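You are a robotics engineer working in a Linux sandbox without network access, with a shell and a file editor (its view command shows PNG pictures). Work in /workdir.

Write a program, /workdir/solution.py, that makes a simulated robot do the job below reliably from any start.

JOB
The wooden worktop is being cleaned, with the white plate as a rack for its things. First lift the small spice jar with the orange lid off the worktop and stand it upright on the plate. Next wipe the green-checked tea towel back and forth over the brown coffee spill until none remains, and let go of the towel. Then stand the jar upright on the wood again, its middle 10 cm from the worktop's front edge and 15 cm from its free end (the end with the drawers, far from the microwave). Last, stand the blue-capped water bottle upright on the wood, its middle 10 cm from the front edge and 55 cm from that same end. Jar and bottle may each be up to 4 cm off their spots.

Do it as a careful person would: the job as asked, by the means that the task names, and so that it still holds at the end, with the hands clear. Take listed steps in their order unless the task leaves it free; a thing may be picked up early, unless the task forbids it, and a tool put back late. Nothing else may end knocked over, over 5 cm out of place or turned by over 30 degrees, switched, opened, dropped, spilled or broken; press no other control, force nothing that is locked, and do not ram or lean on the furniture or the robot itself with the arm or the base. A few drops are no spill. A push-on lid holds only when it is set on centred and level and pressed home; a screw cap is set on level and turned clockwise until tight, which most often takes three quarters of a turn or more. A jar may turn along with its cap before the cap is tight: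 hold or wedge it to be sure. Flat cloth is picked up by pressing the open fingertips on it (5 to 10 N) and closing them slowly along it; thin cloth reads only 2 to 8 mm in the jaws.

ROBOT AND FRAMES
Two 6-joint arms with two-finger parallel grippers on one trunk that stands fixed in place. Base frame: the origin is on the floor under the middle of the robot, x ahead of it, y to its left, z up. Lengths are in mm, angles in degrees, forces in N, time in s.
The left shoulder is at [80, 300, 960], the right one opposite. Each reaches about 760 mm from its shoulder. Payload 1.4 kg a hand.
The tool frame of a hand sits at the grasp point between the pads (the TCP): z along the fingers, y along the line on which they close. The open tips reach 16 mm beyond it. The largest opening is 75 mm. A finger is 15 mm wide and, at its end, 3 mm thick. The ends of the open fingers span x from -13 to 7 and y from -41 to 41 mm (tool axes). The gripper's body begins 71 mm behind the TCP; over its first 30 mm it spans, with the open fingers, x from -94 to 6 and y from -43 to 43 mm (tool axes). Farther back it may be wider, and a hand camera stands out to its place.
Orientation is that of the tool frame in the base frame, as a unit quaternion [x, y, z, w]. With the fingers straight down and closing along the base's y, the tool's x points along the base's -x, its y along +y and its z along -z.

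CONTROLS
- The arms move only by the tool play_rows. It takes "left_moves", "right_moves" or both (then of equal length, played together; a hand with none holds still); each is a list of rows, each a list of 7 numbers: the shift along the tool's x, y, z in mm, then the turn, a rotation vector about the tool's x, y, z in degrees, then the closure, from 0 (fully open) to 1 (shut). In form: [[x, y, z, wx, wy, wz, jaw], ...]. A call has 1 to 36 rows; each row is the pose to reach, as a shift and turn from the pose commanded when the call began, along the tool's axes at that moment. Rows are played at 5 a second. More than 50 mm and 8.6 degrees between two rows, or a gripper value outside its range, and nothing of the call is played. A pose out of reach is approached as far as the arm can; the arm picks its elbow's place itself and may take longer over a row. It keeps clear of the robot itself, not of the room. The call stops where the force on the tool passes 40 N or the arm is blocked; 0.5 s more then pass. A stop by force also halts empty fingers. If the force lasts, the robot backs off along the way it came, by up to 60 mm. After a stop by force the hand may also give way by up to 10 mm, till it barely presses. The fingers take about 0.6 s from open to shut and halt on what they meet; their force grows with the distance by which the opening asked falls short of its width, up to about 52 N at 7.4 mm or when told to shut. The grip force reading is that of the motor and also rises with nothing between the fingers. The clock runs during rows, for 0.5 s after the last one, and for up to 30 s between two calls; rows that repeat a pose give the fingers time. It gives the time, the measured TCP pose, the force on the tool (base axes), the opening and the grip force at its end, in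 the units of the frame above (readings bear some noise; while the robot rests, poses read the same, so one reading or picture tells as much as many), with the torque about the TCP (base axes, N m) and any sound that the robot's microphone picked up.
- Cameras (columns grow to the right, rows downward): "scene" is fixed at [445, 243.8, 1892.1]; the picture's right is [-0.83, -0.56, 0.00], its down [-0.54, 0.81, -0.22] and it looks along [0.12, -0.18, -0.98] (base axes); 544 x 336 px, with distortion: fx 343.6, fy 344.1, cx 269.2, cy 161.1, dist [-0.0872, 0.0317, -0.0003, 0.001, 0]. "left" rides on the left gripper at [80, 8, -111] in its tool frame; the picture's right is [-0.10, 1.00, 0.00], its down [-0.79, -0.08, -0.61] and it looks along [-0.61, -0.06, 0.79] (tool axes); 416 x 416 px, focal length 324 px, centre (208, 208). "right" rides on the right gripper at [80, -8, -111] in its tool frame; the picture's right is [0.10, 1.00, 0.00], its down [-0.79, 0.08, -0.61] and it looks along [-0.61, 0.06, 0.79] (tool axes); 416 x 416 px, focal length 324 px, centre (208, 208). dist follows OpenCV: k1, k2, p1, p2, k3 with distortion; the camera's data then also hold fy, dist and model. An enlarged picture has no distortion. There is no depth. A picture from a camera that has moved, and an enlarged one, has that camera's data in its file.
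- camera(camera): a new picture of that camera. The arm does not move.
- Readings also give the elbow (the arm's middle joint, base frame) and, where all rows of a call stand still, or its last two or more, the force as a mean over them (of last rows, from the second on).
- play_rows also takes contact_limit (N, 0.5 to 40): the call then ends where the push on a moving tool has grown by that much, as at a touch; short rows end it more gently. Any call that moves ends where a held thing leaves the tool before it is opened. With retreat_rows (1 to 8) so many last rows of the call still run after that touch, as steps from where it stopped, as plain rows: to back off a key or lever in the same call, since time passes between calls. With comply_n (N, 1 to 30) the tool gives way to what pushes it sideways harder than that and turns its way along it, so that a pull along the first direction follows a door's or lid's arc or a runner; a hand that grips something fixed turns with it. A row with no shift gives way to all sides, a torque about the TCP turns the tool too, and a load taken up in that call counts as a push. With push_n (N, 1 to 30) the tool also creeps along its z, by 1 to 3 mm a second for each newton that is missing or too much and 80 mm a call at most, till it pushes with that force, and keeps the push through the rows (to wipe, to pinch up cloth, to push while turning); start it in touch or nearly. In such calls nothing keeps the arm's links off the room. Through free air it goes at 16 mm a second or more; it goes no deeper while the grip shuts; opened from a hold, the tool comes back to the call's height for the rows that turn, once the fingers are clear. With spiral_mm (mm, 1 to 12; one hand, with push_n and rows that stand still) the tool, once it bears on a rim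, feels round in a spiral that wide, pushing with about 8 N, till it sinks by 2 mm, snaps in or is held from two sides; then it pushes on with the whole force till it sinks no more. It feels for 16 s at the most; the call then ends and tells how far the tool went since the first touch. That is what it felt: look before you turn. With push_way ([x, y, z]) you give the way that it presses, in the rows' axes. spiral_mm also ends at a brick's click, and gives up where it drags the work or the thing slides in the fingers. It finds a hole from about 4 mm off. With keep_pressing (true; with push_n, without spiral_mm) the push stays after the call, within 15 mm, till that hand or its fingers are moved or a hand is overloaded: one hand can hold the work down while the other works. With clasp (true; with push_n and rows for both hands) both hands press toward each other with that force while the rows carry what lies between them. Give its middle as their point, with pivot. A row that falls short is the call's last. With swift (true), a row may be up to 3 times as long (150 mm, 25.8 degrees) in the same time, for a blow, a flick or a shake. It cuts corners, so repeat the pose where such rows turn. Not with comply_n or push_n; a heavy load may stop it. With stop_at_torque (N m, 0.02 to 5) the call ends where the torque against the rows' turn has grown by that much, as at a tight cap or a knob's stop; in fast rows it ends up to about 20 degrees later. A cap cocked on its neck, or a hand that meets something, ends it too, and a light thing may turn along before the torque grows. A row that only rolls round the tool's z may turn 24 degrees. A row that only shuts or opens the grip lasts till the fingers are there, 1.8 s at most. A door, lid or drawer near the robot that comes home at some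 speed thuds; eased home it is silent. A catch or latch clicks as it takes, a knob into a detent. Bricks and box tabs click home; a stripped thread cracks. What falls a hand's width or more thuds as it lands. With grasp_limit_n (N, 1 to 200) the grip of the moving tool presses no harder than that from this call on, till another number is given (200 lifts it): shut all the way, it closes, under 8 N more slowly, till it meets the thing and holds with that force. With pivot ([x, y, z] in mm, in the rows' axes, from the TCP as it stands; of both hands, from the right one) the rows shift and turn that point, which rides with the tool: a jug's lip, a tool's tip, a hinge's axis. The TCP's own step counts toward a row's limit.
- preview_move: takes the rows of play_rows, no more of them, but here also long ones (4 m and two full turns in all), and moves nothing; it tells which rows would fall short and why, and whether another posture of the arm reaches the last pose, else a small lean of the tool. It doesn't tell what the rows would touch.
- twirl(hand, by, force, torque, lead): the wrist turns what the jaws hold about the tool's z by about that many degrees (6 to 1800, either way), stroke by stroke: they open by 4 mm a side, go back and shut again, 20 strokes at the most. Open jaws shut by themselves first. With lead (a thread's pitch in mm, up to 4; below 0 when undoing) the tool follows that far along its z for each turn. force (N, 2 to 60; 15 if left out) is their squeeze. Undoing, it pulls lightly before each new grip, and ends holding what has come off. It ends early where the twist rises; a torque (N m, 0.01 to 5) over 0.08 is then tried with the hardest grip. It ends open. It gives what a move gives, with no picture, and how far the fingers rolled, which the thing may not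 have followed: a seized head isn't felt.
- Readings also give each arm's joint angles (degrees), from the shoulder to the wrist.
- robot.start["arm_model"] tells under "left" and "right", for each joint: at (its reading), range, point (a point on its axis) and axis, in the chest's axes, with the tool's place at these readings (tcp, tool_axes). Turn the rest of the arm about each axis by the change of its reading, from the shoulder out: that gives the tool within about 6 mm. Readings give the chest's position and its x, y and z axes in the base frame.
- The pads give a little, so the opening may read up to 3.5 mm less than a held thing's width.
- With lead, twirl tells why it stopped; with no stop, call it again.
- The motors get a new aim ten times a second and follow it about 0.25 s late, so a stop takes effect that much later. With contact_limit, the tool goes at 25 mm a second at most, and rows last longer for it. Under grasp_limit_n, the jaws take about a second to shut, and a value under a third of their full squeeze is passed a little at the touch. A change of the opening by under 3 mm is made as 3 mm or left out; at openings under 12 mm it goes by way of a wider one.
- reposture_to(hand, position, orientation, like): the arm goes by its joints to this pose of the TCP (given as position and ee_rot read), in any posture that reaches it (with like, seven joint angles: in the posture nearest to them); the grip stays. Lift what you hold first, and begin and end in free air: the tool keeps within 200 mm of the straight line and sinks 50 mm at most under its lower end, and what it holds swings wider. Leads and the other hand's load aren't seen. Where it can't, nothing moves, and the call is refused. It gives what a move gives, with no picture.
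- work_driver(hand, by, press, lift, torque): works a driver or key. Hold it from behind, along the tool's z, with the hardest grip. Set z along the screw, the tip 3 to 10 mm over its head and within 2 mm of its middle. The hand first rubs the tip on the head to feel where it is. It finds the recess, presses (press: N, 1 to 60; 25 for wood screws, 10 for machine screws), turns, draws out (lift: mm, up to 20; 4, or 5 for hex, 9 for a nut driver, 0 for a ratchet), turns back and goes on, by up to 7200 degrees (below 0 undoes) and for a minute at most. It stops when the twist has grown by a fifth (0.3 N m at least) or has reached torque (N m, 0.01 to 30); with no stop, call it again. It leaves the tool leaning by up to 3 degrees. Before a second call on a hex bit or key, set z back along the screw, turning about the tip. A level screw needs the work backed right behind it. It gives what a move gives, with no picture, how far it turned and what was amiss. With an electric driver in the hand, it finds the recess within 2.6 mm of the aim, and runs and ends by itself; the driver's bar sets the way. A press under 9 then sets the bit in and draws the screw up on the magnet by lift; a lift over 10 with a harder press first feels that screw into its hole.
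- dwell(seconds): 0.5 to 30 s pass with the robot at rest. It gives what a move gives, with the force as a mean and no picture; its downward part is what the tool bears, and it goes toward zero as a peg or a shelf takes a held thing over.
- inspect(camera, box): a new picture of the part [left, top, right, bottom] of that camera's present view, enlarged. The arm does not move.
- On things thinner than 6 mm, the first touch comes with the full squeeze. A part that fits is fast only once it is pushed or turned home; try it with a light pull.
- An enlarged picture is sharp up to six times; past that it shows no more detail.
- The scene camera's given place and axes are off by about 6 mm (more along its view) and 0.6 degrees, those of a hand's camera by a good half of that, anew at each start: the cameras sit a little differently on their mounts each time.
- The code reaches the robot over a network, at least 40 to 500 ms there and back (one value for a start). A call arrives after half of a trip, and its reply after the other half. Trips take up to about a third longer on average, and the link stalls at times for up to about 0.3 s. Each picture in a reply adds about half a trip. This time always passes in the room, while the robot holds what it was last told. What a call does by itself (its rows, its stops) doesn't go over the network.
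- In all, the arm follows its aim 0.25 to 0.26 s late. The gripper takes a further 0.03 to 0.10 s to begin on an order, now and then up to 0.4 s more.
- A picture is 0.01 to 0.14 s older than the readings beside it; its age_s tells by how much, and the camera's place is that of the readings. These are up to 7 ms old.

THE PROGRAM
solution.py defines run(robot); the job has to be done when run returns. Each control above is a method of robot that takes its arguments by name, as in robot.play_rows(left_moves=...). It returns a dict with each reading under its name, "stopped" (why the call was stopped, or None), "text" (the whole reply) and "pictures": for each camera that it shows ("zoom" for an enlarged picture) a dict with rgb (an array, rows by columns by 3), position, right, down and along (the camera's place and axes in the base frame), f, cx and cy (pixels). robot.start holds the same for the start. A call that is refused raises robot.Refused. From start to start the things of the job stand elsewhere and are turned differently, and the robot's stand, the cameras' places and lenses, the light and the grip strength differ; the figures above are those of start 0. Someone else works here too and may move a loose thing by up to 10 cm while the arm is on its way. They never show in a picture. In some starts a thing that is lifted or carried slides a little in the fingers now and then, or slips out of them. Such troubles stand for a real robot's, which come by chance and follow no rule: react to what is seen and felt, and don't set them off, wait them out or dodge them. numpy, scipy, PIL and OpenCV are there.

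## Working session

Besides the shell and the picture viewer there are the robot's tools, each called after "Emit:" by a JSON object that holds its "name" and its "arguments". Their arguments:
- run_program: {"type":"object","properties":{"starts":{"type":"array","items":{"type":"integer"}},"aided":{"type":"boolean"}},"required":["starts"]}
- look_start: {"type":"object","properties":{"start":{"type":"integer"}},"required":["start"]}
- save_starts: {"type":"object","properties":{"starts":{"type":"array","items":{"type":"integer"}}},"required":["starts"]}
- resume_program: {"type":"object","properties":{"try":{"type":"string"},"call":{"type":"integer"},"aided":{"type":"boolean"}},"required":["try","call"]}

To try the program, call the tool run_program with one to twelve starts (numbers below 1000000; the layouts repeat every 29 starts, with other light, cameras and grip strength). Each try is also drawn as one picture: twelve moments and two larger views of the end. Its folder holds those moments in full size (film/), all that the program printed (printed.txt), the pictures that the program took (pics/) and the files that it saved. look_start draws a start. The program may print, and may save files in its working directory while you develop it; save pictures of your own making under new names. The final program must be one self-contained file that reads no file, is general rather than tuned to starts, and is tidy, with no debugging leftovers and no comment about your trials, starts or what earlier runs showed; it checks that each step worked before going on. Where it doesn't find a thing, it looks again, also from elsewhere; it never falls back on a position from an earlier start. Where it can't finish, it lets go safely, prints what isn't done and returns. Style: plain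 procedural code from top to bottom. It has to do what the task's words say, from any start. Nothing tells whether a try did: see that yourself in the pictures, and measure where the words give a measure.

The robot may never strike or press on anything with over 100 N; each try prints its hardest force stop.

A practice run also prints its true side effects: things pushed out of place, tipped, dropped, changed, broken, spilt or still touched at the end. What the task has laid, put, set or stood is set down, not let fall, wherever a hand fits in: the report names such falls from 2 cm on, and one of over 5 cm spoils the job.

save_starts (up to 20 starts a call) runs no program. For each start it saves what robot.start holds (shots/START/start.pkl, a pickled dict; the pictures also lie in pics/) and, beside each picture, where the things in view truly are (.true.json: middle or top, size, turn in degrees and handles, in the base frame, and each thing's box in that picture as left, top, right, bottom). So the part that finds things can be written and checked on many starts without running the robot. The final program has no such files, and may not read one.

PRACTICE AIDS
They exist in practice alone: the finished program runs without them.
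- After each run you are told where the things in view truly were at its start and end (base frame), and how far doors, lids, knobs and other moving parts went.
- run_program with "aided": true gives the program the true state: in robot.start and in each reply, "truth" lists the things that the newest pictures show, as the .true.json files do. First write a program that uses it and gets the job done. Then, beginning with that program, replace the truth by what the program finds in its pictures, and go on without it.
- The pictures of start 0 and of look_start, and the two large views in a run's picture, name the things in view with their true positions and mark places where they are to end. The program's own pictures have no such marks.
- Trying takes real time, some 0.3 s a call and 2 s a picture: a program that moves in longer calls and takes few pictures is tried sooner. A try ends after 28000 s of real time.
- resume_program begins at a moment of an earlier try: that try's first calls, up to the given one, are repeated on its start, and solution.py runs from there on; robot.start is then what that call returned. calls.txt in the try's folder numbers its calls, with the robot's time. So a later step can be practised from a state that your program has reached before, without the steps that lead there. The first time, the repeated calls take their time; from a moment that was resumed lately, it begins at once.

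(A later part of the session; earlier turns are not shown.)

```bash
cd /workdir; cat > tmp/lay.py <<'E'
import pickle,json,numpy as np,cv2,sys
ims=[]
for s in range(40):
    d=pickle.load(open(f'shots/{s}/start.pkl','rb'))
    p=d['pictures']['scene']
    im=p['rgb'][:,:,::-1].copy()
    cv2.putText(im,str(s),(5,20),0,0.7,(0,0,255),2)
    ims.append(im)
    t={x['name']:x for x in json.load(open(f'shots/{s}/pics/000_scene.true.json'))['things']}
    g=lambda n:np.array(t[n].get('centre',t[n].get('top'))[:2]) if n in t else np.array([np.nan]*2)
    r=lambda n:np.round(np.hypot(*(g(n)-[60,300]))+60)
    print(s,'top',g('counter worktop'),t['counter worktop']['yaw'],'jar',g('spice jar'),r('spice jar'),'plate',g('side plate'),'bottle',g('water bottle'),r('water bottle'),'towel',g('tea towel'),'cam',p['position'].round(),d['left_position'],d['right_position'])
for k in range(18,40,9):
    g=ims[k:k+9]
    while len(g)<9: g.append(np.zeros_like(ims[0]))
    cv2.imwrite(f'tmp/m{k}.png',np.vstack([np.hstack(g[i:i+3]) for i in (0,3,6)]))
E
python3 tmp/lay.py
```

```text
0 top [ 838. -370.] -90.0 jar [583. 183.] 596.0 plate [762. 110.] bottle [787.  90.] 817.0 towel [ 710. -284.] cam [ 445.  244. 1892.] [397.4, 300.2, 885.1] [398.1, -302.7, 884.5]
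1 top [ 838. -370.] -90.0 jar [597. 257.] 599.0 plate [687. 110.] bottle [712.  90.] 745.0 towel [ 710. -284.] cam [ 379.   58. 1904.] [399.8, 300.2, 886.1] [397.8, -299.9, 885.0]
2 top [ 788. -320.] -90.0 jar [605. 254.] 607.0 plate [754. 160.] bottle [779. 140.] 797.0 towel [ 660. -234.] cam [ 336.  129. 1914.] [398.5, 300.3, 885.9] [397.9, -302.7, 884.7]
3 top [ 788. -370.] -90.0 jar [553. 180.] 567.0 plate [690. 110.] bottle [715.  90.] 748.0 towel [ 660. -284.] cam [  35. -645. 1193.] [397.2, 299.0, 886.7] [394.3, -300.2, 885.2]
4 top [ 838. -370.] -90.0 jar [563. 208.] 571.0 plate [718. 110.] bottle [743.  90.] 775.0 towel [ 710. -284.] cam [ 311. -152. 1866.] [397.3, 300.4, 885.6] [397.5, -297.3, 884.4]
5 top [ 788. -320.] -90.0 jar [560. 302.] 560.0 plate [553. 160.] bottle [578. 140.] 602.0 towel [ 660. -234.] cam [ 197.  107. 1866.] [393.4, 299.5, 889.5] [397.5, -300.6, 885.4]
6 top [ 838. -370.] -90.0 jar [688. 253.] 690.0 plate [774. 110.] bottle [799.  90.] 828.0 towel [ 710. -284.] cam [ 441. -267. 1887.] [398.8, 297.5, 886.8] [397.8, -300.4, 885.7]
7 top [ 838. -370.] -90.0 jar [552. 214.] 559.0 plate [722. 110.] bottle [747.  90.] 778.0 towel [ 710. -284.] cam [ 124. 1022. 1554.] [397.7, 299.6, 885.6] [397.7, -297.9, 884.3]
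8 top [ 838. -370.] -90.0 jar [611. 223.] 616.0 plate [747. 110.] bottle [772.  90.] 802.0 towel [ 710. -284.] cam [ 694.  294. 1892.] [398.8, 297.1, 885.2] [394.1, -297.6, 884.2]
9 top [ 838. -370.] -90.0 jar [645. 263.] 646.0 plate [761. 110.] bottle [786.  90.] 816.0 towel [ 710. -284.] cam [ 635.  -93. 1945.] [394.7, 299.5, 887.2] [396.2, -301.1, 884.1]
10 top [ 788. -420.] -90.0 jar [551. 191.] 563.0 plate [722.  60.] bottle [747.  40.] 795.0 towel [ 660. -334.] cam [ 566.  727. 1486.] [398.3, 302.8, 885.3] [396.9, -301.9, 884.0]
11 top [ 788. -370.] -90.0 jar [578. 259.] 580.0 plate [651. 110.] bottle [676.  90.] 711.0 towel [ 660. -284.] cam [ 404.  676. 1574.] [397.2, 300.0, 885.1] [397.5, -297.6, 884.3]
12 top [ 838. -370.] -90.0 jar [606. 247.] 609.0 plate [608. 110.] bottle [633.  90.] 670.0 towel [ 710. -284.] cam [ 388. -227. 1865.] [397.6, 300.6, 884.5] [397.3, -301.9, 884.3]
13 top [ 838. -420.] -90.0 jar [555. 129.] 584.0 plate [712.  60.] bottle [737.  40.] 785.0 towel [ 710. -334.] cam [ 627.   -4. 1923.] [396.9, 302.5, 885.4] [396.4, -300.4, 884.2]
14 top [ 788. -320.] -90.0 jar [501. 282.] 501.0 plate [693. 160.] bottle [718. 140.] 737.0 towel [ 660. -234.] cam [ 124.  634. 1541.] [306.8, 297.5, 884.8] [397.9, -302.8, 884.6]
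15 top [ 838. -320.] -90.0 jar [561. 309.] 561.0 plate [684. 160.] bottle [709. 140.] 728.0 towel [ 710. -234.] cam [ 424. -214. 1889.] [399.3, 299.5, 884.1] [396.7, -297.3, 884.1]
16 top [ 838. -420.] -90.0 jar [607. 148.] 628.0 plate [745.  60.] bottle [770.  40.] 816.0 towel [ 710. -334.] cam [ 604.  172. 1923.] [396.7, 300.3, 884.4] [399.2, -300.4, 884.4]
17 top [ 838. -320.] -90.0 jar [553. 300.] 553.0 plate [712. 160.] bottle [737. 140.] 756.0 towel [ 710. -234.] cam [ 472. -420. 2201.] [398.1, 302.7, 884.7] [394.2, -303.2, 884.5]
18 top [ 788. -420.] -90.0 jar [623. 214.] 630.0 plate [656.  60.] bottle [681.  40.] 733.0 towel [ 660. -334.] cam [  61. -548. 2030.] [394.5, 300.4, 888.6] [396.9, -302.4, 884.4]
19 top [ 838. -370.] -90.0 jar [582. 248.] 585.0 plate [713. 110.] bottle [738.  90.] 770.0 towel [ 710. -284.] cam [ 253.    4. 1865.] [397.7, 300.5, 885.8] [397.1, -299.8, 885.1]
20 top [ 788. -320.] -90.0 jar [524. 310.] 524.0 plate [731. 160.] bottle [756. 140.] 774.0 towel [ 660. -234.] cam [ 250.  177. 2009.] [290.8, 570.2, 889.1] [398.1, -298.1, 884.3]
21 top [ 838. -370.] -90.0 jar [688. 259.] 689.0 plate [712. 110.] bottle [737.  90.] 769.0 towel [ 710. -284.] cam [ 270.  668. 1535.] [397.4, 299.4, 885.7] [397.9, -296.9, 884.6]
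22 top [ 788. -370.] -90.0 jar [550. 194.] 561.0 plate [716. 110.] bottle [741.  90.] 773.0 towel [ 660. -284.] cam [ 621.  127. 1912.] [398.2, 300.1, 885.0] [397.8, -301.5, 884.4]
23 top [ 788. -420.] -90.0 jar [646. 204.] 654.0 plate [643.  60.] bottle [668.  40.] 721.0 towel [ 660. -334.] cam [ 369.  -86. 1896.] [398.0, 300.7, 886.5] [397.5, -300.3, 885.5]
24 top [ 788. -370.] -90.0 jar [573. 268.] 574.0 plate [555. 110.] bottle [580.  90.] 621.0 towel [ 660. -284.] cam [ 326.   -6. 1890.] [398.6, 300.0, 885.3] [398.2, -300.1, 884.2]
25 top [ 838. -320.] -90.0 jar [598. 300.] 598.0 plate [768. 160.] bottle [793. 140.] 810.0 towel [ 710. -234.] cam [ 768.  315. 1905.] [397.7, 301.4, 887.0] [398.3, -300.2, 885.6]
26 top [ 788. -320.] -90.0 jar [598. 312.] 598.0 plate [630. 160.] bottle [655. 140.] 676.0 towel [ 660. -234.] cam [ 380.  229. 1897.] [397.7, 297.7, 885.5] [398.7, -299.4, 884.4]
27 top [ 788. -420.] -90.0 jar [586. 136.] 611.0 plate [751.  60.] bottle [776.  40.] 822.0 towel [ 660. -334.] cam [ 327.   68. 1892.] [397.9, 299.3, 884.6] [398.5, -302.7, 884.3]
28 top [ 788. -420.] -90.0 jar [569. 207.] 577.0 plate [561.  60.] bottle [586.  40.] 647.0 towel [ 660. -334.] cam [ 334.  552. 1676.] [397.6, 300.3, 886.8] [397.8, -300.0, 885.6]
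29 top [ 838. -370.] -90.0 jar [583. 183.] 596.0 plate [762. 110.] bottle [787.  90.] 817.0 towel [ 710. -284.] cam [ 693.  263. 1896.] [397.6, 302.5, 885.7] [398.5, -299.6, 884.4]
30 top [ 838. -370.] -90.0 jar [597. 257.] 599.0 plate [687. 110.] bottle [712.  90.] 745.0 towel [ 710. -284.] cam [ 490.  -18. 1921.] [399.5, 300.2, 885.7] [397.5, -299.7, 884.6]
31 top [ 788. -320.] -90.0 jar [605. 254.] 607.0 plate [754. 160.] bottle [779. 140.] 797.0 towel [ 660. -234.] cam [ 671.  258. 1925.] [398.3, 299.4, 886.9] [398.5, -300.0, 885.6]
32 top [ 788. -370.] -90.0 jar [553. 180.] 567.0 plate [690. 110.] bottle [715.  90.] 748.0 towel [ 660. -284.] cam [ -94. -732. 1756.] [397.0, 299.1, 885.7] [393.7, -302.6, 884.5]
33 top [ 838. -370.] -90.0 jar [563. 208.] 571.0 plate [718. 110.] bottle [743.  90.] 775.0 towel [ 710. -284.] cam [ 294. -136. 1867.] [397.3, 300.8, 885.2] [397.5, -303.0, 884.3]
34 top [ 788. -320.] -90.0 jar [560. 302.] 560.0 plate [553. 160.] bottle [578. 140.] 602.0 towel [ 660. -234.] cam [ 175.  -80. 1853.] [393.6, 297.6, 891.9] [396.8, -302.8, 884.4]
35 top [ 838. -370.] -90.0 jar [688. 253.] 690.0 plate [774. 110.] bottle [799.  90.] 828.0 towel [ 710. -284.] cam [ 636.  272. 1916.] [398.5, 300.5, 884.9] [397.0, -302.5, 884.6]
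36 top [ 838. -370.] -90.0 jar [552. 214.] 559.0 plate [722. 110.] bottle [747.  90.] 778.0 towel [ 710. -284.] cam [  42.    4. 1510.] [398.1, 302.9, 886.0] [397.6, -302.9, 884.7]
37 top [ 838. -370.] -90.0 jar [611. 223.] 616.0 plate [747. 110.] bottle [772.  90.] 802.0 towel [ 710. -284.] cam [ 700.  271. 1899.] [399.0, 298.8, 885.3] [394.1, -298.6, 884.7]
38 top [ 838. -370.] -90.0 jar [645. 263.] 646.0 plate [761. 110.] bottle [786.  90.] 816.0 towel [ 710. -284.] cam [ 577.  143. 1941.] [395.1, 302.6, 887.4] [395.4, -299.7, 884.1]Traceback (most recent call last):
  File "/workdir/tmp/lay.py", line 12, in <module>
    print(s,'top',g('counter worktop'),t['counter worktop']['yaw'],'jar',g('spice jar'),r('spice jar'),'plate',g('side plate'),'bottle',g('water bottle'),r('water bottle'),'towel',g('tea towel'),'cam',p['position'].round(),d['left_position'],d['right_position'])
                                       ~^^^^^^^^^^^^^^^^^^^
KeyError: 'counter worktop'
```

View /workdir/tmp/m18.png

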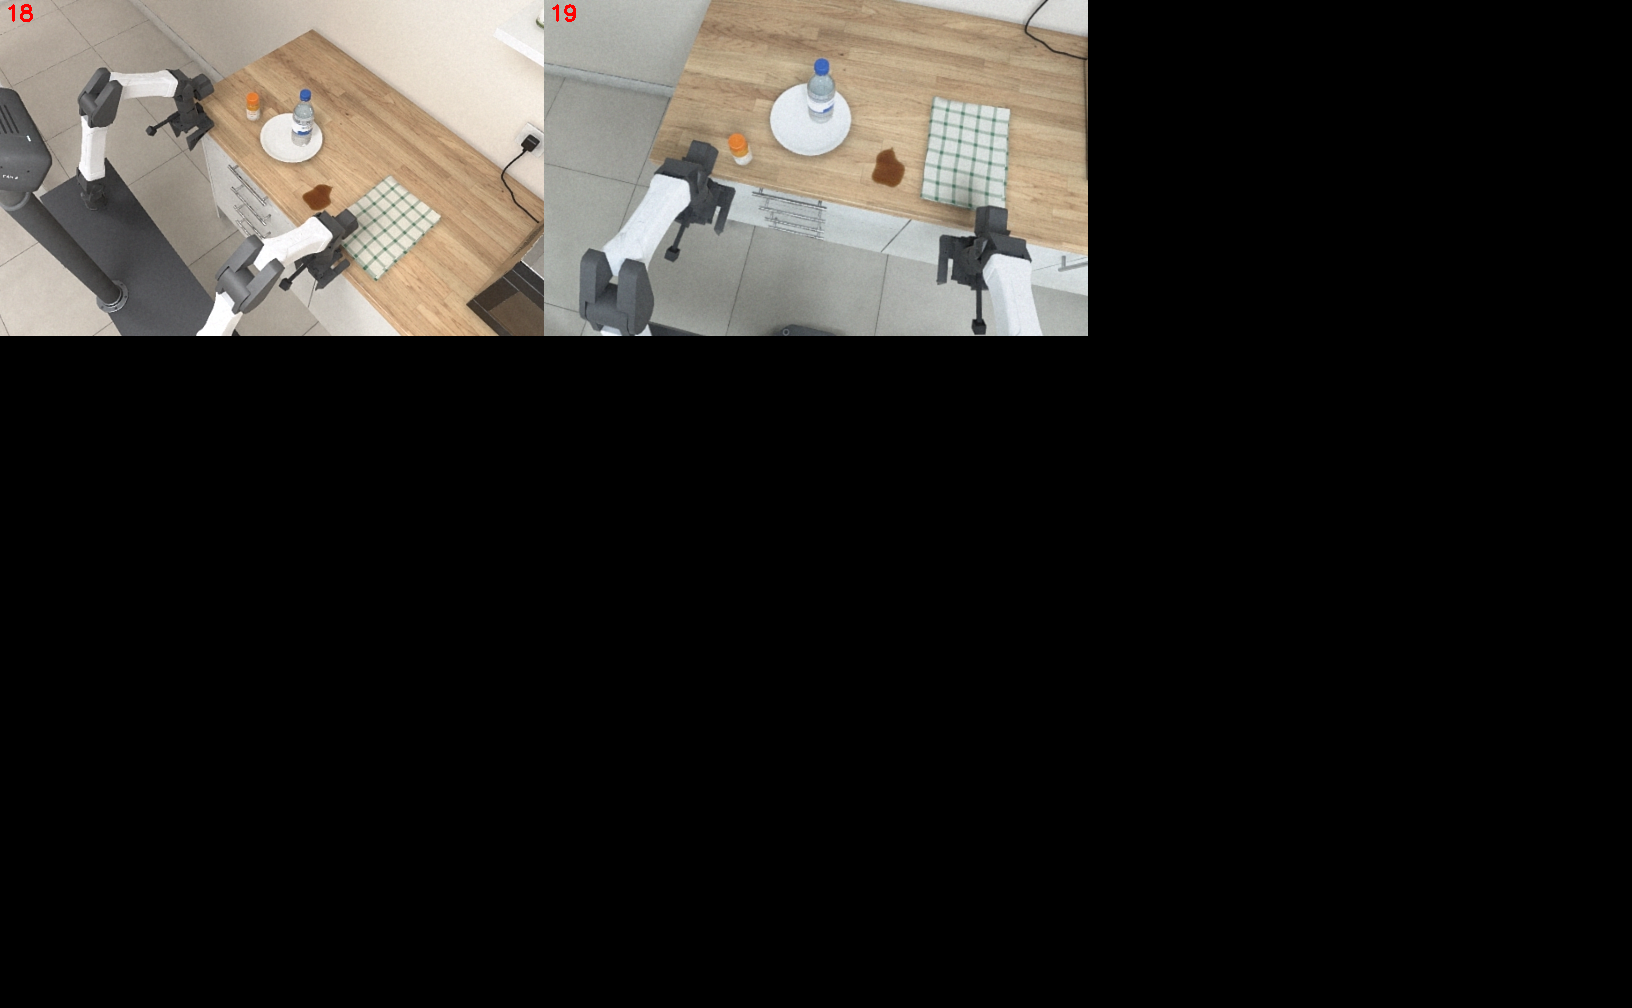

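View /workdir/tmp/m27.png

```text
The path /workdir/tmp/m27.png does not exist. Please provide a valid path.
```

```bash
cd /workdir; sed -i "s/t\['counter worktop'\]\['yaw'\],//" tmp/lay.py; python3 tmp/lay.py | tail -1; python3 - <<'E'
import pickle
for s in (14,20,5):
    d=pickle.load(open(f'/workdir/shots/{s}/start.pkl','rb')); print(d['text']); print(d['arm_model']['left'])
E
```

```text
39 top [nan nan] jar [551. 191.] 563.0 plate [722.  60.] bottle [747.  40.] 795.0 towel [ 660. -334.] cam [ 548. 1151. 1341.] [398.4, 300.7, 885.1] [397.1, -301.2, 884.6]
time: 0.0
left_position: [306.8, 297.5, 884.8]
left_ee_rot: [0.0, 1.0, -0.004, 0.003]
left_force: [-0.6, 0.5, -0.2]
left_moment: [0.03, -0.02, 0.01]
left_gripper_width: 75.0
left_grip_force: 0.0
left_joint angles: [0.3, 8.0, 0.0, 118.2, 53.6, 89.7, 0.3]
left_elbow: [117.1, 300.1, 1221.1]
right_position: [397.9, -302.8, 884.6]
right_ee_rot: [0.0, 1.0, -0.004, 0.002]
right_force: [-0.5, -0.4, -0.3]
right_moment: [0.0, -0.02, -0.01]
right_gripper_width: 75.0
right_grip_force: 0.1
right_joint angles: [-0.3, 26.8, 0.0, 93.3, 59.7, 90.4, -0.3]
right_elbow: [199.0, -301.1, 1195.9]
chest position: [-0.1, -0.3, 960.0]
chest axes: [[1.0, 0.0, 0.0], [0.0, 1.0, 0.0], [0.0, 0.0, 1.0]]
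{'at': [0.26, 7.97, 0.0, 118.2, 53.57, 89.65, 0.28], 'range': [[-148.0, 173.0], [-88.0, 118.0], [0.0, 0.0], [2.0, 175.0], [-88.0, 88.0], [2.0, 178.0], [-118.0, 118.0]], 'point': [[60.0, 300.0, -40.9], [80.0, 299.9, 0.0], [80.0, 299.9, 0.0], [116.6, 299.7, 261.5], [349.8, 298.6, 165.3], [389.6, 298.5, 91.5], [350.3, 298.5, 56.0]], 'axis': [[0.0, 0.0, -1.0], [0.0046, 1.0, 0.0], [0.0, 0.0, 0.0], [0.0046, 1.0, 0.0], [0.0046, 1.0, 0.0], [1.0, -0.0046, 0.0046], [-0.0046, 0.0061, 1.0]], 'slides': [False, False, False, False, False, False, False], 'tcp': [306.9, 297.6, -75.2], 'tool_axes': [[-1.0, -0.0003, -0.0046], [-0.0003, 1.0, -0.0061], [0.0046, -0.0061, -1.0]]}
time: 0.0
left_position: [290.8, 570.2, 889.1]
left_ee_rot: [-0.002, 1.0, 0.01, 0.001]
left_force: [-0.7, 0.2, 0.1]
left_moment: [0.01, 0.01, 0.04]
left_gripper_width: 75.1
left_grip_force: 0.0
left_joint angles: [-44.2, 26.7, 0.0, 92.3, 60.1, 90.8, -44.0]
left_elbow: [159.7, 397.0, 1195.9]
right_position: [398.1, -298.1, 884.3]
right_ee_rot: [-0.003, 1.0, 0.003, 0.002]
right_force: [-0.7, 1.4, -0.7]
right_moment: [-0.02, 0.0, 0.04]
right_gripper_width: 75.1
right_grip_force: 0.0
right_joint angles: [0.2, 26.8, 0.0, 93.2, 59.7, 89.7, -0.2]
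right_elbow: [199.1, -299.0, 1196.0]
chest position: [0.1, -0.0, 959.9]
chest axes: [[1.0, 0.0, 0.0], [0.0, 1.0, 0.0], [0.0, 0.0, 1.0]]
{'at': [-44.18, 26.73, 0.0, 92.3, 60.1, 90.77, -43.99], 'range': [[-148.0, 173.0], [-88.0, 118.0], [0.0, 0.0], [2.0, 175.0], [-88.0, 88.0], [2.0, 178.0], [-118.0, 118.0]], 'point': [[60.0, 300.0, -40.9], [74.4, 313.9, 0.0], [74.4, 313.9, 0.0], [159.5, 396.7, 235.8], [334.0, 566.2, 169.4], [363.2, 594.6, 96.0], [334.9, 567.7, 60.1]], 'axis': [[0.0, 0.0, -1.0], [-0.6969, 0.7172, 0.0], [0.0, 0.0, 0.0], [-0.6969, 0.7172, 0.0], [-0.6969, 0.7172, 0.0], [0.7171, 0.6968, 0.0152], [-0.0016, -0.0202, 0.9998]], 'slides': [False, False, False, False, False, False, False], 'tcp': [291.1, 570.2, -71.0], 'tool_axes': [[-1.0, -0.0033, -0.0016], [-0.0034, 0.9998, 0.0202], [0.0016, 0.0202, -0.9998]]}
time: 0.0
left_position: [393.4, 299.5, 889.5]
left_ee_rot: [0.004, 1.0, -0.001, -0.008]
left_force: [-0.3, 0.0, 1.0]
left_moment: [0.01, -0.01, 0.02]
left_gripper_width: 74.9
left_grip_force: 0.1
left_joint angles: [0.1, 26.6, 0.0, 92.6, 61.7, 89.9, -0.3]
left_elbow: [198.0, 299.9, 1196.0]
right_position: [397.5, -300.6, 885.4]
right_ee_rot: [-0.004, 1.0, -0.002, 0.002]
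right_force: [-0.1, -0.5, 0.1]
right_moment: [0.02, -0.01, 0.0]
right_gripper_width: 74.9
right_grip_force: 0.0
right_joint angles: [0.1, 26.6, 0.0, 93.3, 59.9, 90.3, -0.3]
right_elbow: [198.2, -299.7, 1195.9]
chest position: [-0.1, -0.1, 960.1]
chest axes: [[1.0, 0.0, 0.0], [0.0, 1.0, 0.0], [0.0, 0.0, 1.0]]
{'at': [0.08, 26.56, 0.0, 92.62, 61.69, 89.93, -0.28], 'range': [[-148.0, 173.0], [-88.0, 118.0], [0.0, 0.0], [2.0, 175.0], [-88.0, 88.0], [2.0, 178.0], [-118.0, 118.0]], 'point': [[60.0, 300.0, -40.9], [80.0, 299.9, 0.0], [80.0, 299.9, 0.0], [198.0, 299.8, 236.1], [441.2, 299.5, 169.1], [479.6, 299.4, 94.5], [439.5, 299.4, 59.8]], 'axis': [[0.0, 0.0, -1.0], [0.0014, 1.0, 0.0], [0.0, 0.0, 0.0], [0.0014, 1.0, 0.0], [0.0014, 1.0, 0.0], [0.9999, -0.0014, -0.0153], [0.0153, 0.0013, 0.9999]], 'slides': [False, False, False, False, False, False, False], 'tcp': [393.5, 299.5, -70.5], 'tool_axes': [[-0.9999, 0.0062, 0.0153], [0.0062, 1.0, -0.0014], [-0.0153, -0.0013, -0.9999]]}
```

View /workdir/tmp/m18.png

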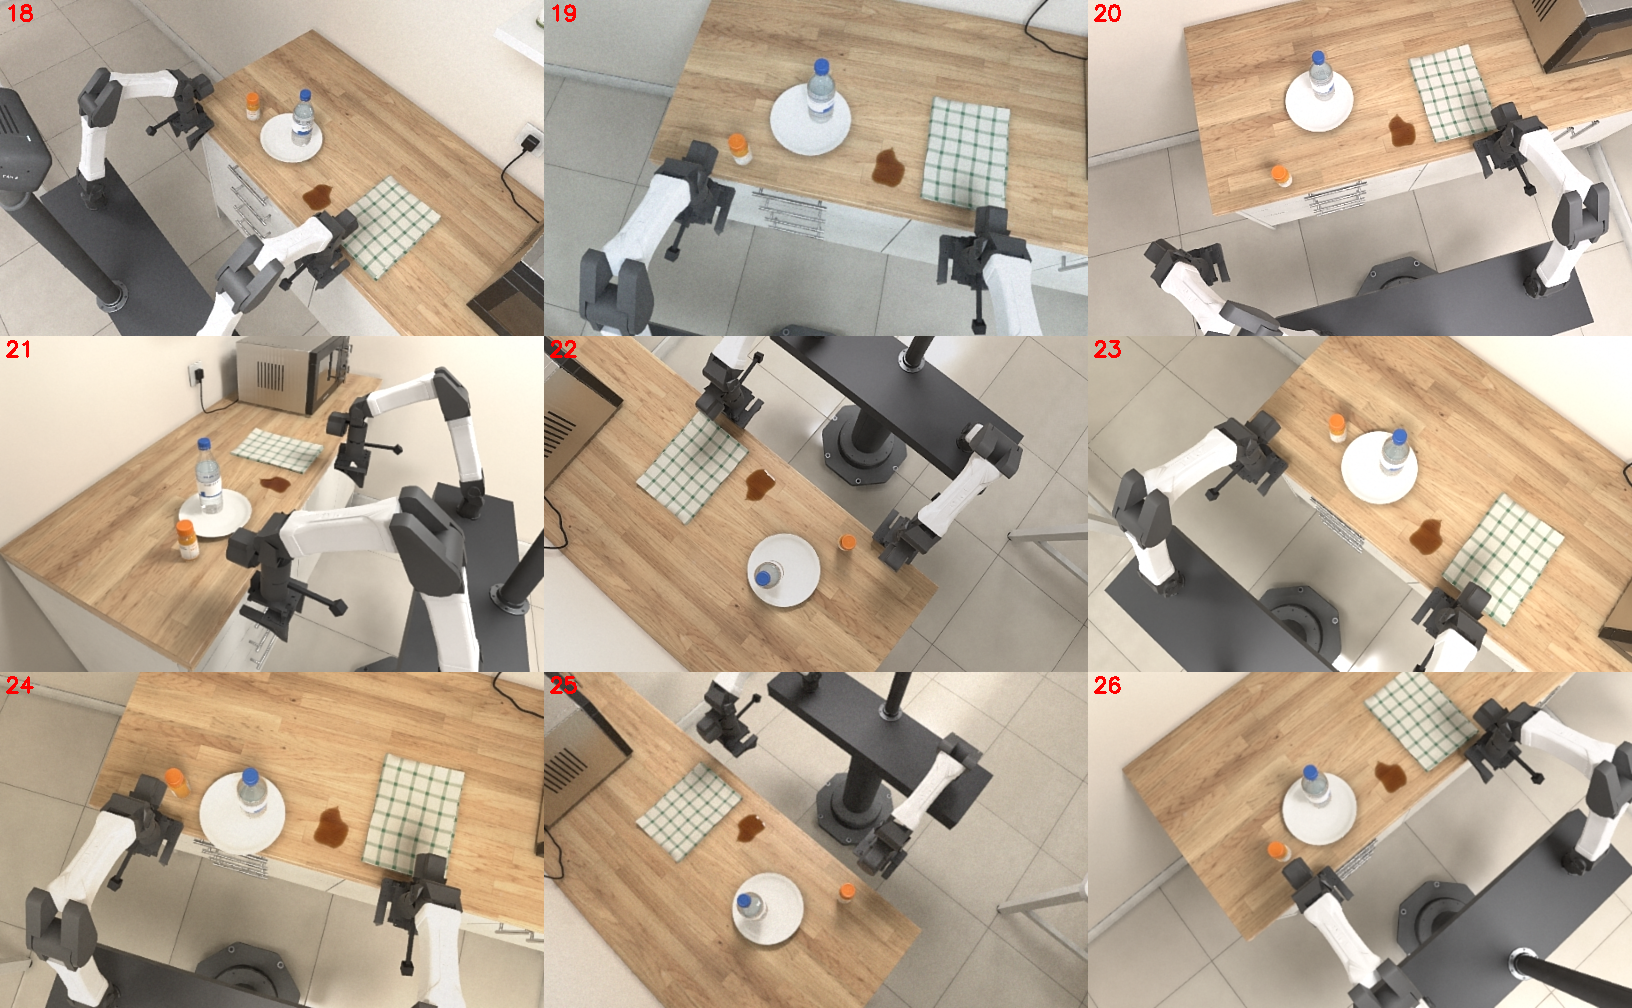

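View /workdir/tmp/m27.png

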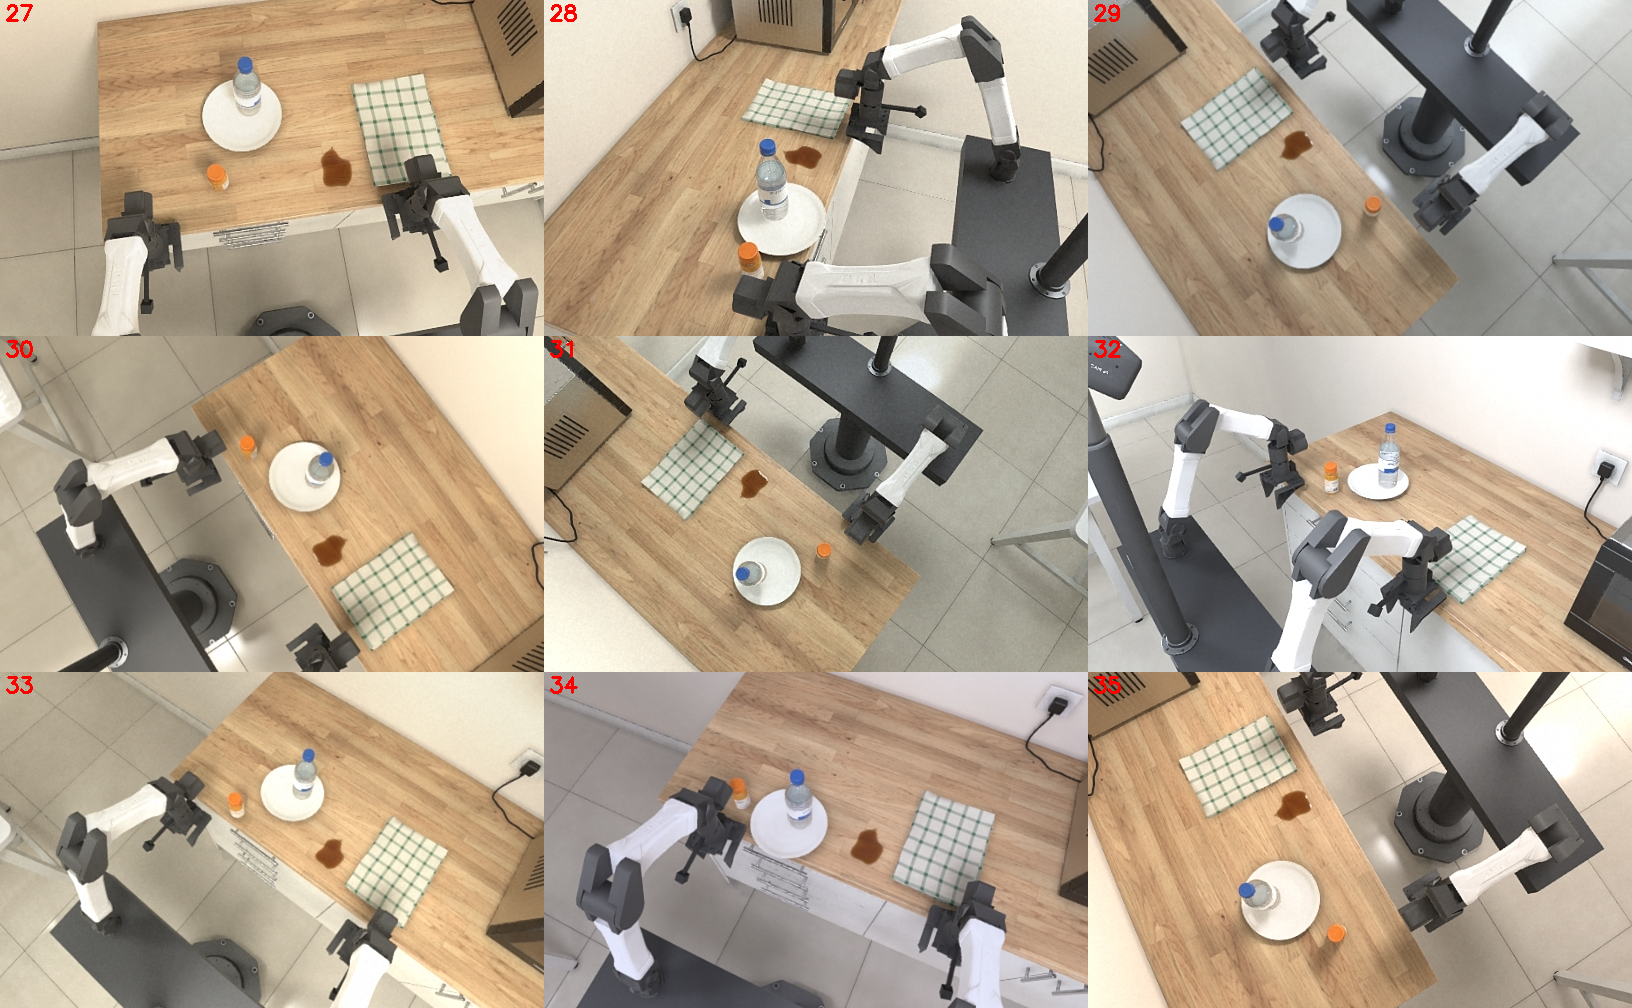

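View /workdir/tmp/m36.png

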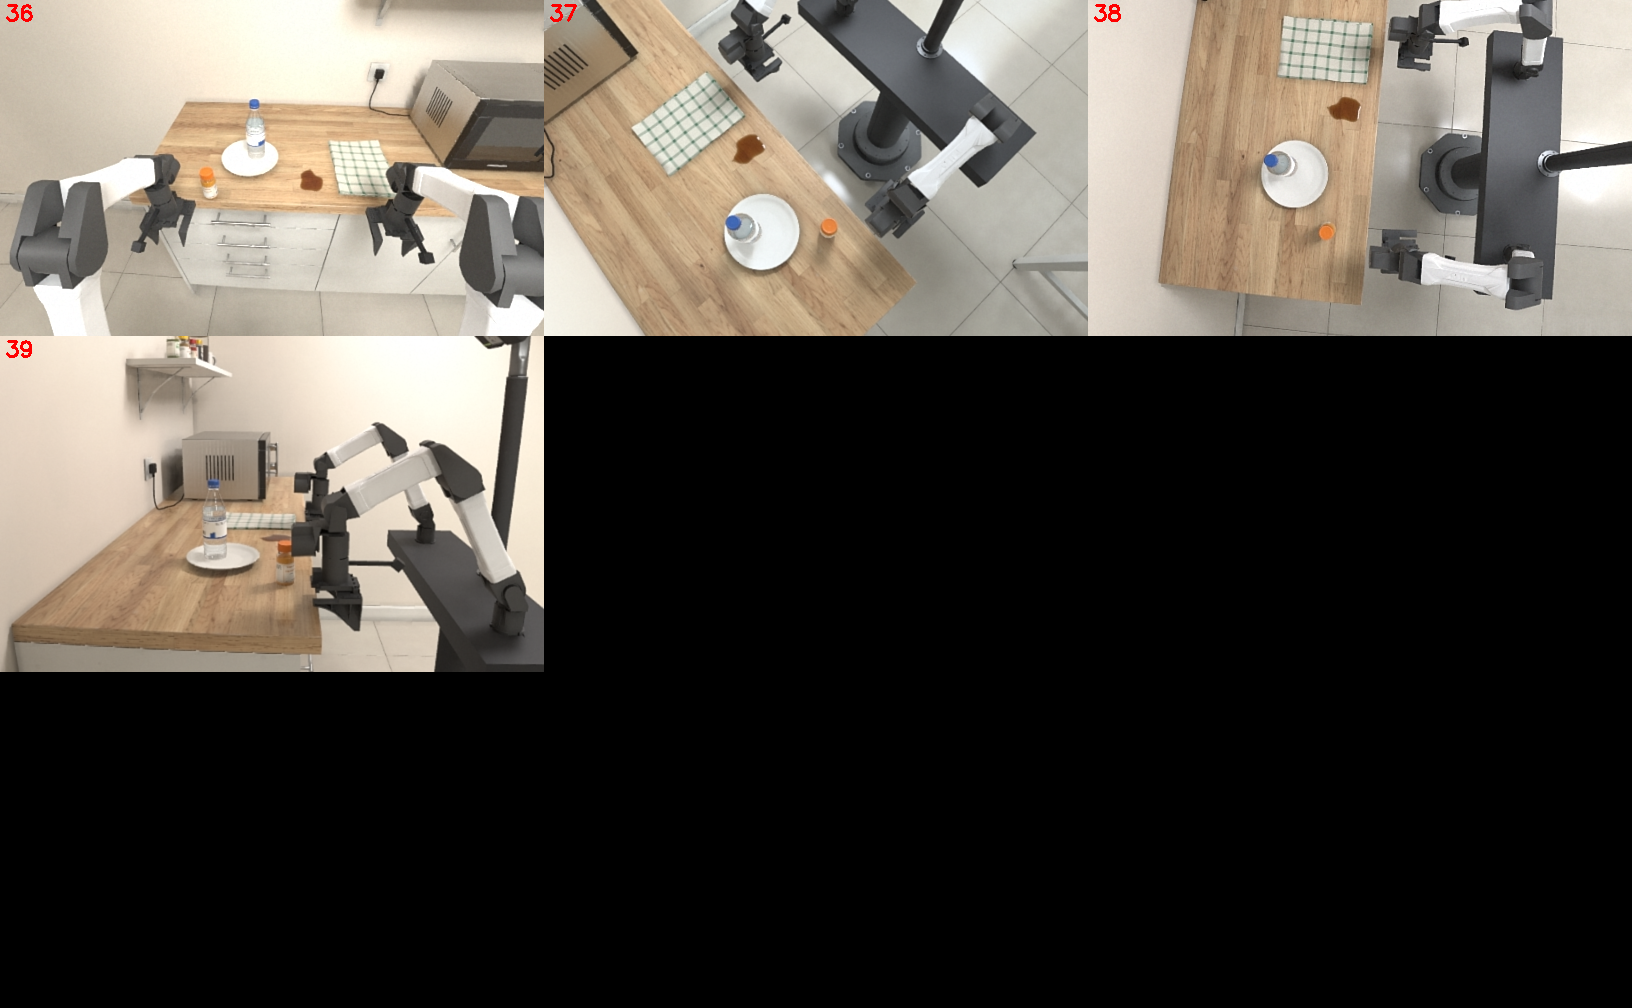

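```bash
cd /workdir; cat > tmp/lib0.py <<'E'
import pickle
import numpy as np, cv2
from scipy.spatial.transform import Rotation as Rot
np.set_printoptions(precision=1,suppress=True,linewidth=160)
CMD={}; LAST={}; LOG=[]
def ori(yaw,pitch,roll=0):
    return (Rot.from_euler('z',yaw,degrees=True)*Rot.from_euler('y',180-pitch,degrees=True)*Rot.from_euler('z',roll,degrees=True)).as_matrix()
def pose(h): return np.array(LAST[h+'_position'],float),Rot.from_quat(LAST[h+'_ee_rot']).as_matrix()
def note(r,tag=''):
    LAST.update({k:v for k,v in r.items() if k!='pictures'}); LOG.append((tag,r)); return r
def init(robot):
    note(robot.start,'start')
    for h in('left','right'): CMD[h]=[*pose(h),0.0]
def rows_to(h,pts,step=40,astep=7):
    p0,R0,j0=CMD[h]; rows=[]; pa,Ra=p0,R0
    for p,R,j in pts:
        w=Rot.from_matrix(Ra.T@R).as_rotvec()
        n=int(max(1,np.ceil(np.linalg.norm(p-pa)/step),np.ceil(np.degrees(np.linalg.norm(w))/astep)))
        for k in range(1,n+1):
            pk=pa+(p-pa)*k/n; Rk=Ra@Rot.from_rotvec(w*k/n).as_matrix()
            rows.append([*(R0.T@(pk-p0)),*Rot.from_matrix(R0.T@Rk).as_rotvec(degrees=True),j])
        pa,Ra=p,R
    return [[float(x) for x in r] for r in rows]
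def go(robot,h,p,R=None,j=None,step=40,hold=0,tag='',**kw):
    p=np.array(p,float); R=CMD[h][1] if R is None else R; j=CMD[h][2] if j is None else j
    rows=rows_to(h,[(p,R,j)],step); rows+=[rows[-1]]*hold
    r=note(robot.play_rows(**{h+'_moves':rows},**kw),tag)
    CMD[h]=[p,R,j]; show(h,tag,r); return r
def show(h,tag,r):
    pm,Rm=pose(h); p,R,j=CMD[h]
    print(tag,h,'t',r['time'],'cmd',p,'err',pm-p,'rot',Rot.from_matrix(Rm@R.T).as_rotvec(degrees=True),'F',r[h+'_force'],'w',r[h+'_gripper_width'],r[h+'_grip_force'],'q',r[h+'_joint angles'],'STOP' if r['stopped'] else '',r['stopped'] or '',list(r.get('pictures',{})))
def save(): pickle.dump(LOG,open('log.pkl','wb'))
E
cat tmp/lib0.py > solution.py; cat >> solution.py <<'E'
def run(robot):
    init(robot)
    for h,s in(('left',1),('right',-1)):
        p,R=pose(h)
        r=go(robot,h,p+[-70,0,0],tag='back')
        print(r['text']); print(r.keys())
        go(robot,h,[340,300*s,1000],ori(0,20),tag='up1')
        go(robot,h,[380,300*s,1120],ori(0,25),tag='up2')
        r=note(robot.camera(camera=h),'cam')
        print(r['text'])
        go(robot,h,[380,200*s,1120],ori(-18*s,25),tag='up3')
        note(robot.camera(camera=h),'cam')
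        go(robot,h,[380,300*s,1180],ori(0,38),tag='up4')
        note(robot.camera(camera=h),'cam')
        go(robot,h,[380,150*s,1180],ori(-25*s,38),tag='up5')
        note(robot.camera(camera=h),'cam')
        go(robot,h,[380,300*s,1120],ori(0,25),tag='up2')
        note(robot.camera(camera=h),'cam')
    note(robot.camera(camera='scene'),'cam')
    r=robot.preview_move(left_moves=[[0,0,500,0,0,0,0]]); print(r['text'],r.keys())
    r=note(robot.reposture_to(hand='left',position=[400,300,1100],orientation=[float(x) for x in Rot.from_matrix(ori(0,45)).as_quat()]))
    CMD['left']=[np.array([400,300,1100.]),ori(0,45),0]; show('left','repost',r); print(r['text'])
    r=note(robot.inspect(camera='scene',box=[100,80,320,240]),'zoom'); print({k:(v if k!='rgb' else v.shape) for k,v in r['pictures']['zoom'].items()})
    print(r.get('truth'))
    save()
E
```

```text
(no output)
```

Emit:
{"name": "run_program", "arguments": {"starts": [0], "aided": true}}

```text
start 0: the program ran to its end; ended at 26 s after 28 calls; force stops 0; side effects: none; picture: runs/004_start0/film.png
truly, at the start (base frame, mm): spice jar middle [583.0, 183.0, 960.0], turned 92.0 degrees; side plate middle [762.0, 110.0, 920.0], turned 0.0 degrees; tea towel middle [710.0, -284.0, 913.0], its own corners [[569.0, -386.0, 911.0], [575.0, -384.0, 913.0], [575.0, -384.0, 915.0], [571.0, -377.0, 917.0]], 26% lying open; counter worktop top [838.0, -370.0, 910.0], turned -90.0 degrees; water bottle middle [787.0, 90.0, 1023.0], turned 0.0 degrees; lid middle [583.0, 183.0, 1004.0], turned 92.0 degrees; top counter drawer middle [774.0, 128.0, 778.0], slid to 0.0 (shut 0.0, open 475.0); left counter cupboard door middle [577.0, -454.0, 510.0], turned to 0.0 degrees (shut 0.0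, open 94.0)
truly, at the end (base frame, mm): spice jar middle [583.0, 183.0, 960.0], turned 92.0 degrees; side plate middle [762.0, 110.0, 920.0], turned 0.0 degrees; tea towel middle [710.0, -284.0, 913.0], its own corners [[569.0, -386.0, 911.0], [575.0, -384.0, 913.0], [575.0, -384.0, 915.0], [571.0, -377.0, 917.0]], 26% lying open; counter worktop top [838.0, -370.0, 910.0], turned -90.0 degrees; water bottle middle [787.0, 90.0, 1023.0], turned 0.0 degrees; lid middle [583.0, 183.0, 1004.0], turned 92.0 degrees; lid middle [787.0, 90.0, 1126.0], turned 0.0 degrees
truly, parts that move: top counter drawer slides from 0 (shut) to 475 (open) mm: 0 at the start, 0 to 0 on the way, 0 at the end; left counter cupboard door turns from 0 (shut) to 94 (open) degrees: 0 at the start, 0 to 0 on the way, 0 at the end
, -8.9] w 75.0 0.0 q [25.1, 8.1, 0.0, 51.8, 81.9, 90.2, 0.5]   []
up2 right t 23.2 cmd [ 380. -300. 1120.] err [-1.8  4.   4.7] rot [ 0.  -1.2  0.4] F [1.1, 0.7, 2.7] w 75.0 0.0 q [0.7, 4.2, 0.0, 66.9, 82.7, 90.1, 0.2]   []
every row is in reach dict_keys(['stopped', 'text', 'every row is in reach', 'truth', 'pictures'])
repost left t 25.5 cmd [ 400.  300. 1100.] err [ 1.3 -0.1 -0.1] rot [-0.1  0.4 -0.1] F [4.3, 0.3, 4.6] w 75.0 0.0 q [0.0, -11.9, 0.0, 96.4, 50.9, 89.8, -0.1]   []
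time: 25.5
left_position: [401.3, 299.9, 1099.9]
left_ee_rot: [0.001, 0.925, -0.001, 0.379]
left_force: [4.3, 0.3, 4.6]
left_moment: [0.0, 0.09, -0.05]
left_gripper_width: 75.0
left_grip_force: 0.0
left_joint angles: [0.0, -11.9, 0.0, 96.4, 50.9, 89.8, -0.1]
left_elbow: [26.0, 299.9, 1218.1]
right_position: [378.1, -296.1, 1124.5]
right_ee_rot: [-0.003, 0.974, 0.001, 0.226]
right_force: [0.0, 0.6, 1.7]
right_moment: [-0.02, 0.0, -0.03]
right_gripper_width: 75.0
right_grip_force: 0.1
right_joint angles: [0.7, 4.2, 0.0, 66.9, 82.7, 90.1, 0.3]
right_elbow: [99.0, -299.1, 1223.0]
chest position: [0.1, -0.1, 960.2]
chest axes: [[1.0, 0.0, 0.0], [0.0, 1.0, 0.0], [0.0, 0.0, 1.0]]
{'position': array([ 445. ,  243.8, 1892.1]), 'right': array([-0.8, -0.6,  0. ]), 'down': array([-0.5,  0.8, -0.2]), 'along': array([ 0.1, -0.2, -1. ]), 'f': 697.5, 'cx': 396.3, 'cy': 168.5, 'age_s': 0.109, 'rgb': (333, 544, 3)}
[{'name': 'spice jar', 'centre': [583.0, 183.0, 960.0], 'size': [43.0, 43.0, 100.0], 'yaw': 92.0, 'tilt': 0, 'foot_top_z': [910.0, 1010.0]}, {'name': 'side plate', 'centre': [762.0, 110.0, 920.0], 'size': [200.0, 197.0, 20.0], 'yaw': 0.0, 'tilt': 0, 'foot_top_z': [910.0, 930.0]}, {'name': 'tea towel', 'centre': [710.0, -284.0, 913.0], 'corners': [[851.0, -184.0, 911.0], [573.0, -185.0, 911.0], [569.0, -386.0, 911.0], [848.0, -383.0, 911.0]], 'top_z': 924.0, 'own_corners': [[569.0, -386.0, 911.0], [575.0, -384.0, 913.0], [575.0, -384.0, 915.0], [571.0, -377.0, 917.0]], 'lies_open': 0.26}, {'name': 'counter worktop', 'top': [838.0, -370.0, 910.0], 'size': [1692.0, 596.0], 'yaw': -90.0}, {'name': 'water bottle', 'centre': [787.0, 90.0, 1023.0], 'size': [64.0, 64.0, 213.0], 'yaw': 0.0, 'tilt': 0, 'foot_top_z': [916.0, 1129.0]}, {'name': 'lid', 'centre': [583.0, 183.0, 1004.0], 'size':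 [39.0, 39.0, 18.0], 'yaw': 92.0, 'tilt': 0, 'foot_top_z': [995.0, 1013.0]}, {'name': 'lid', 'centre': [787.0, 90.0, 1126.0], 'size': [32.0, 32.0, 13.0], 'yaw': 0.0, 'tilt': 0, 'foot_top_z': [1120.0, 1133.0]}]
```

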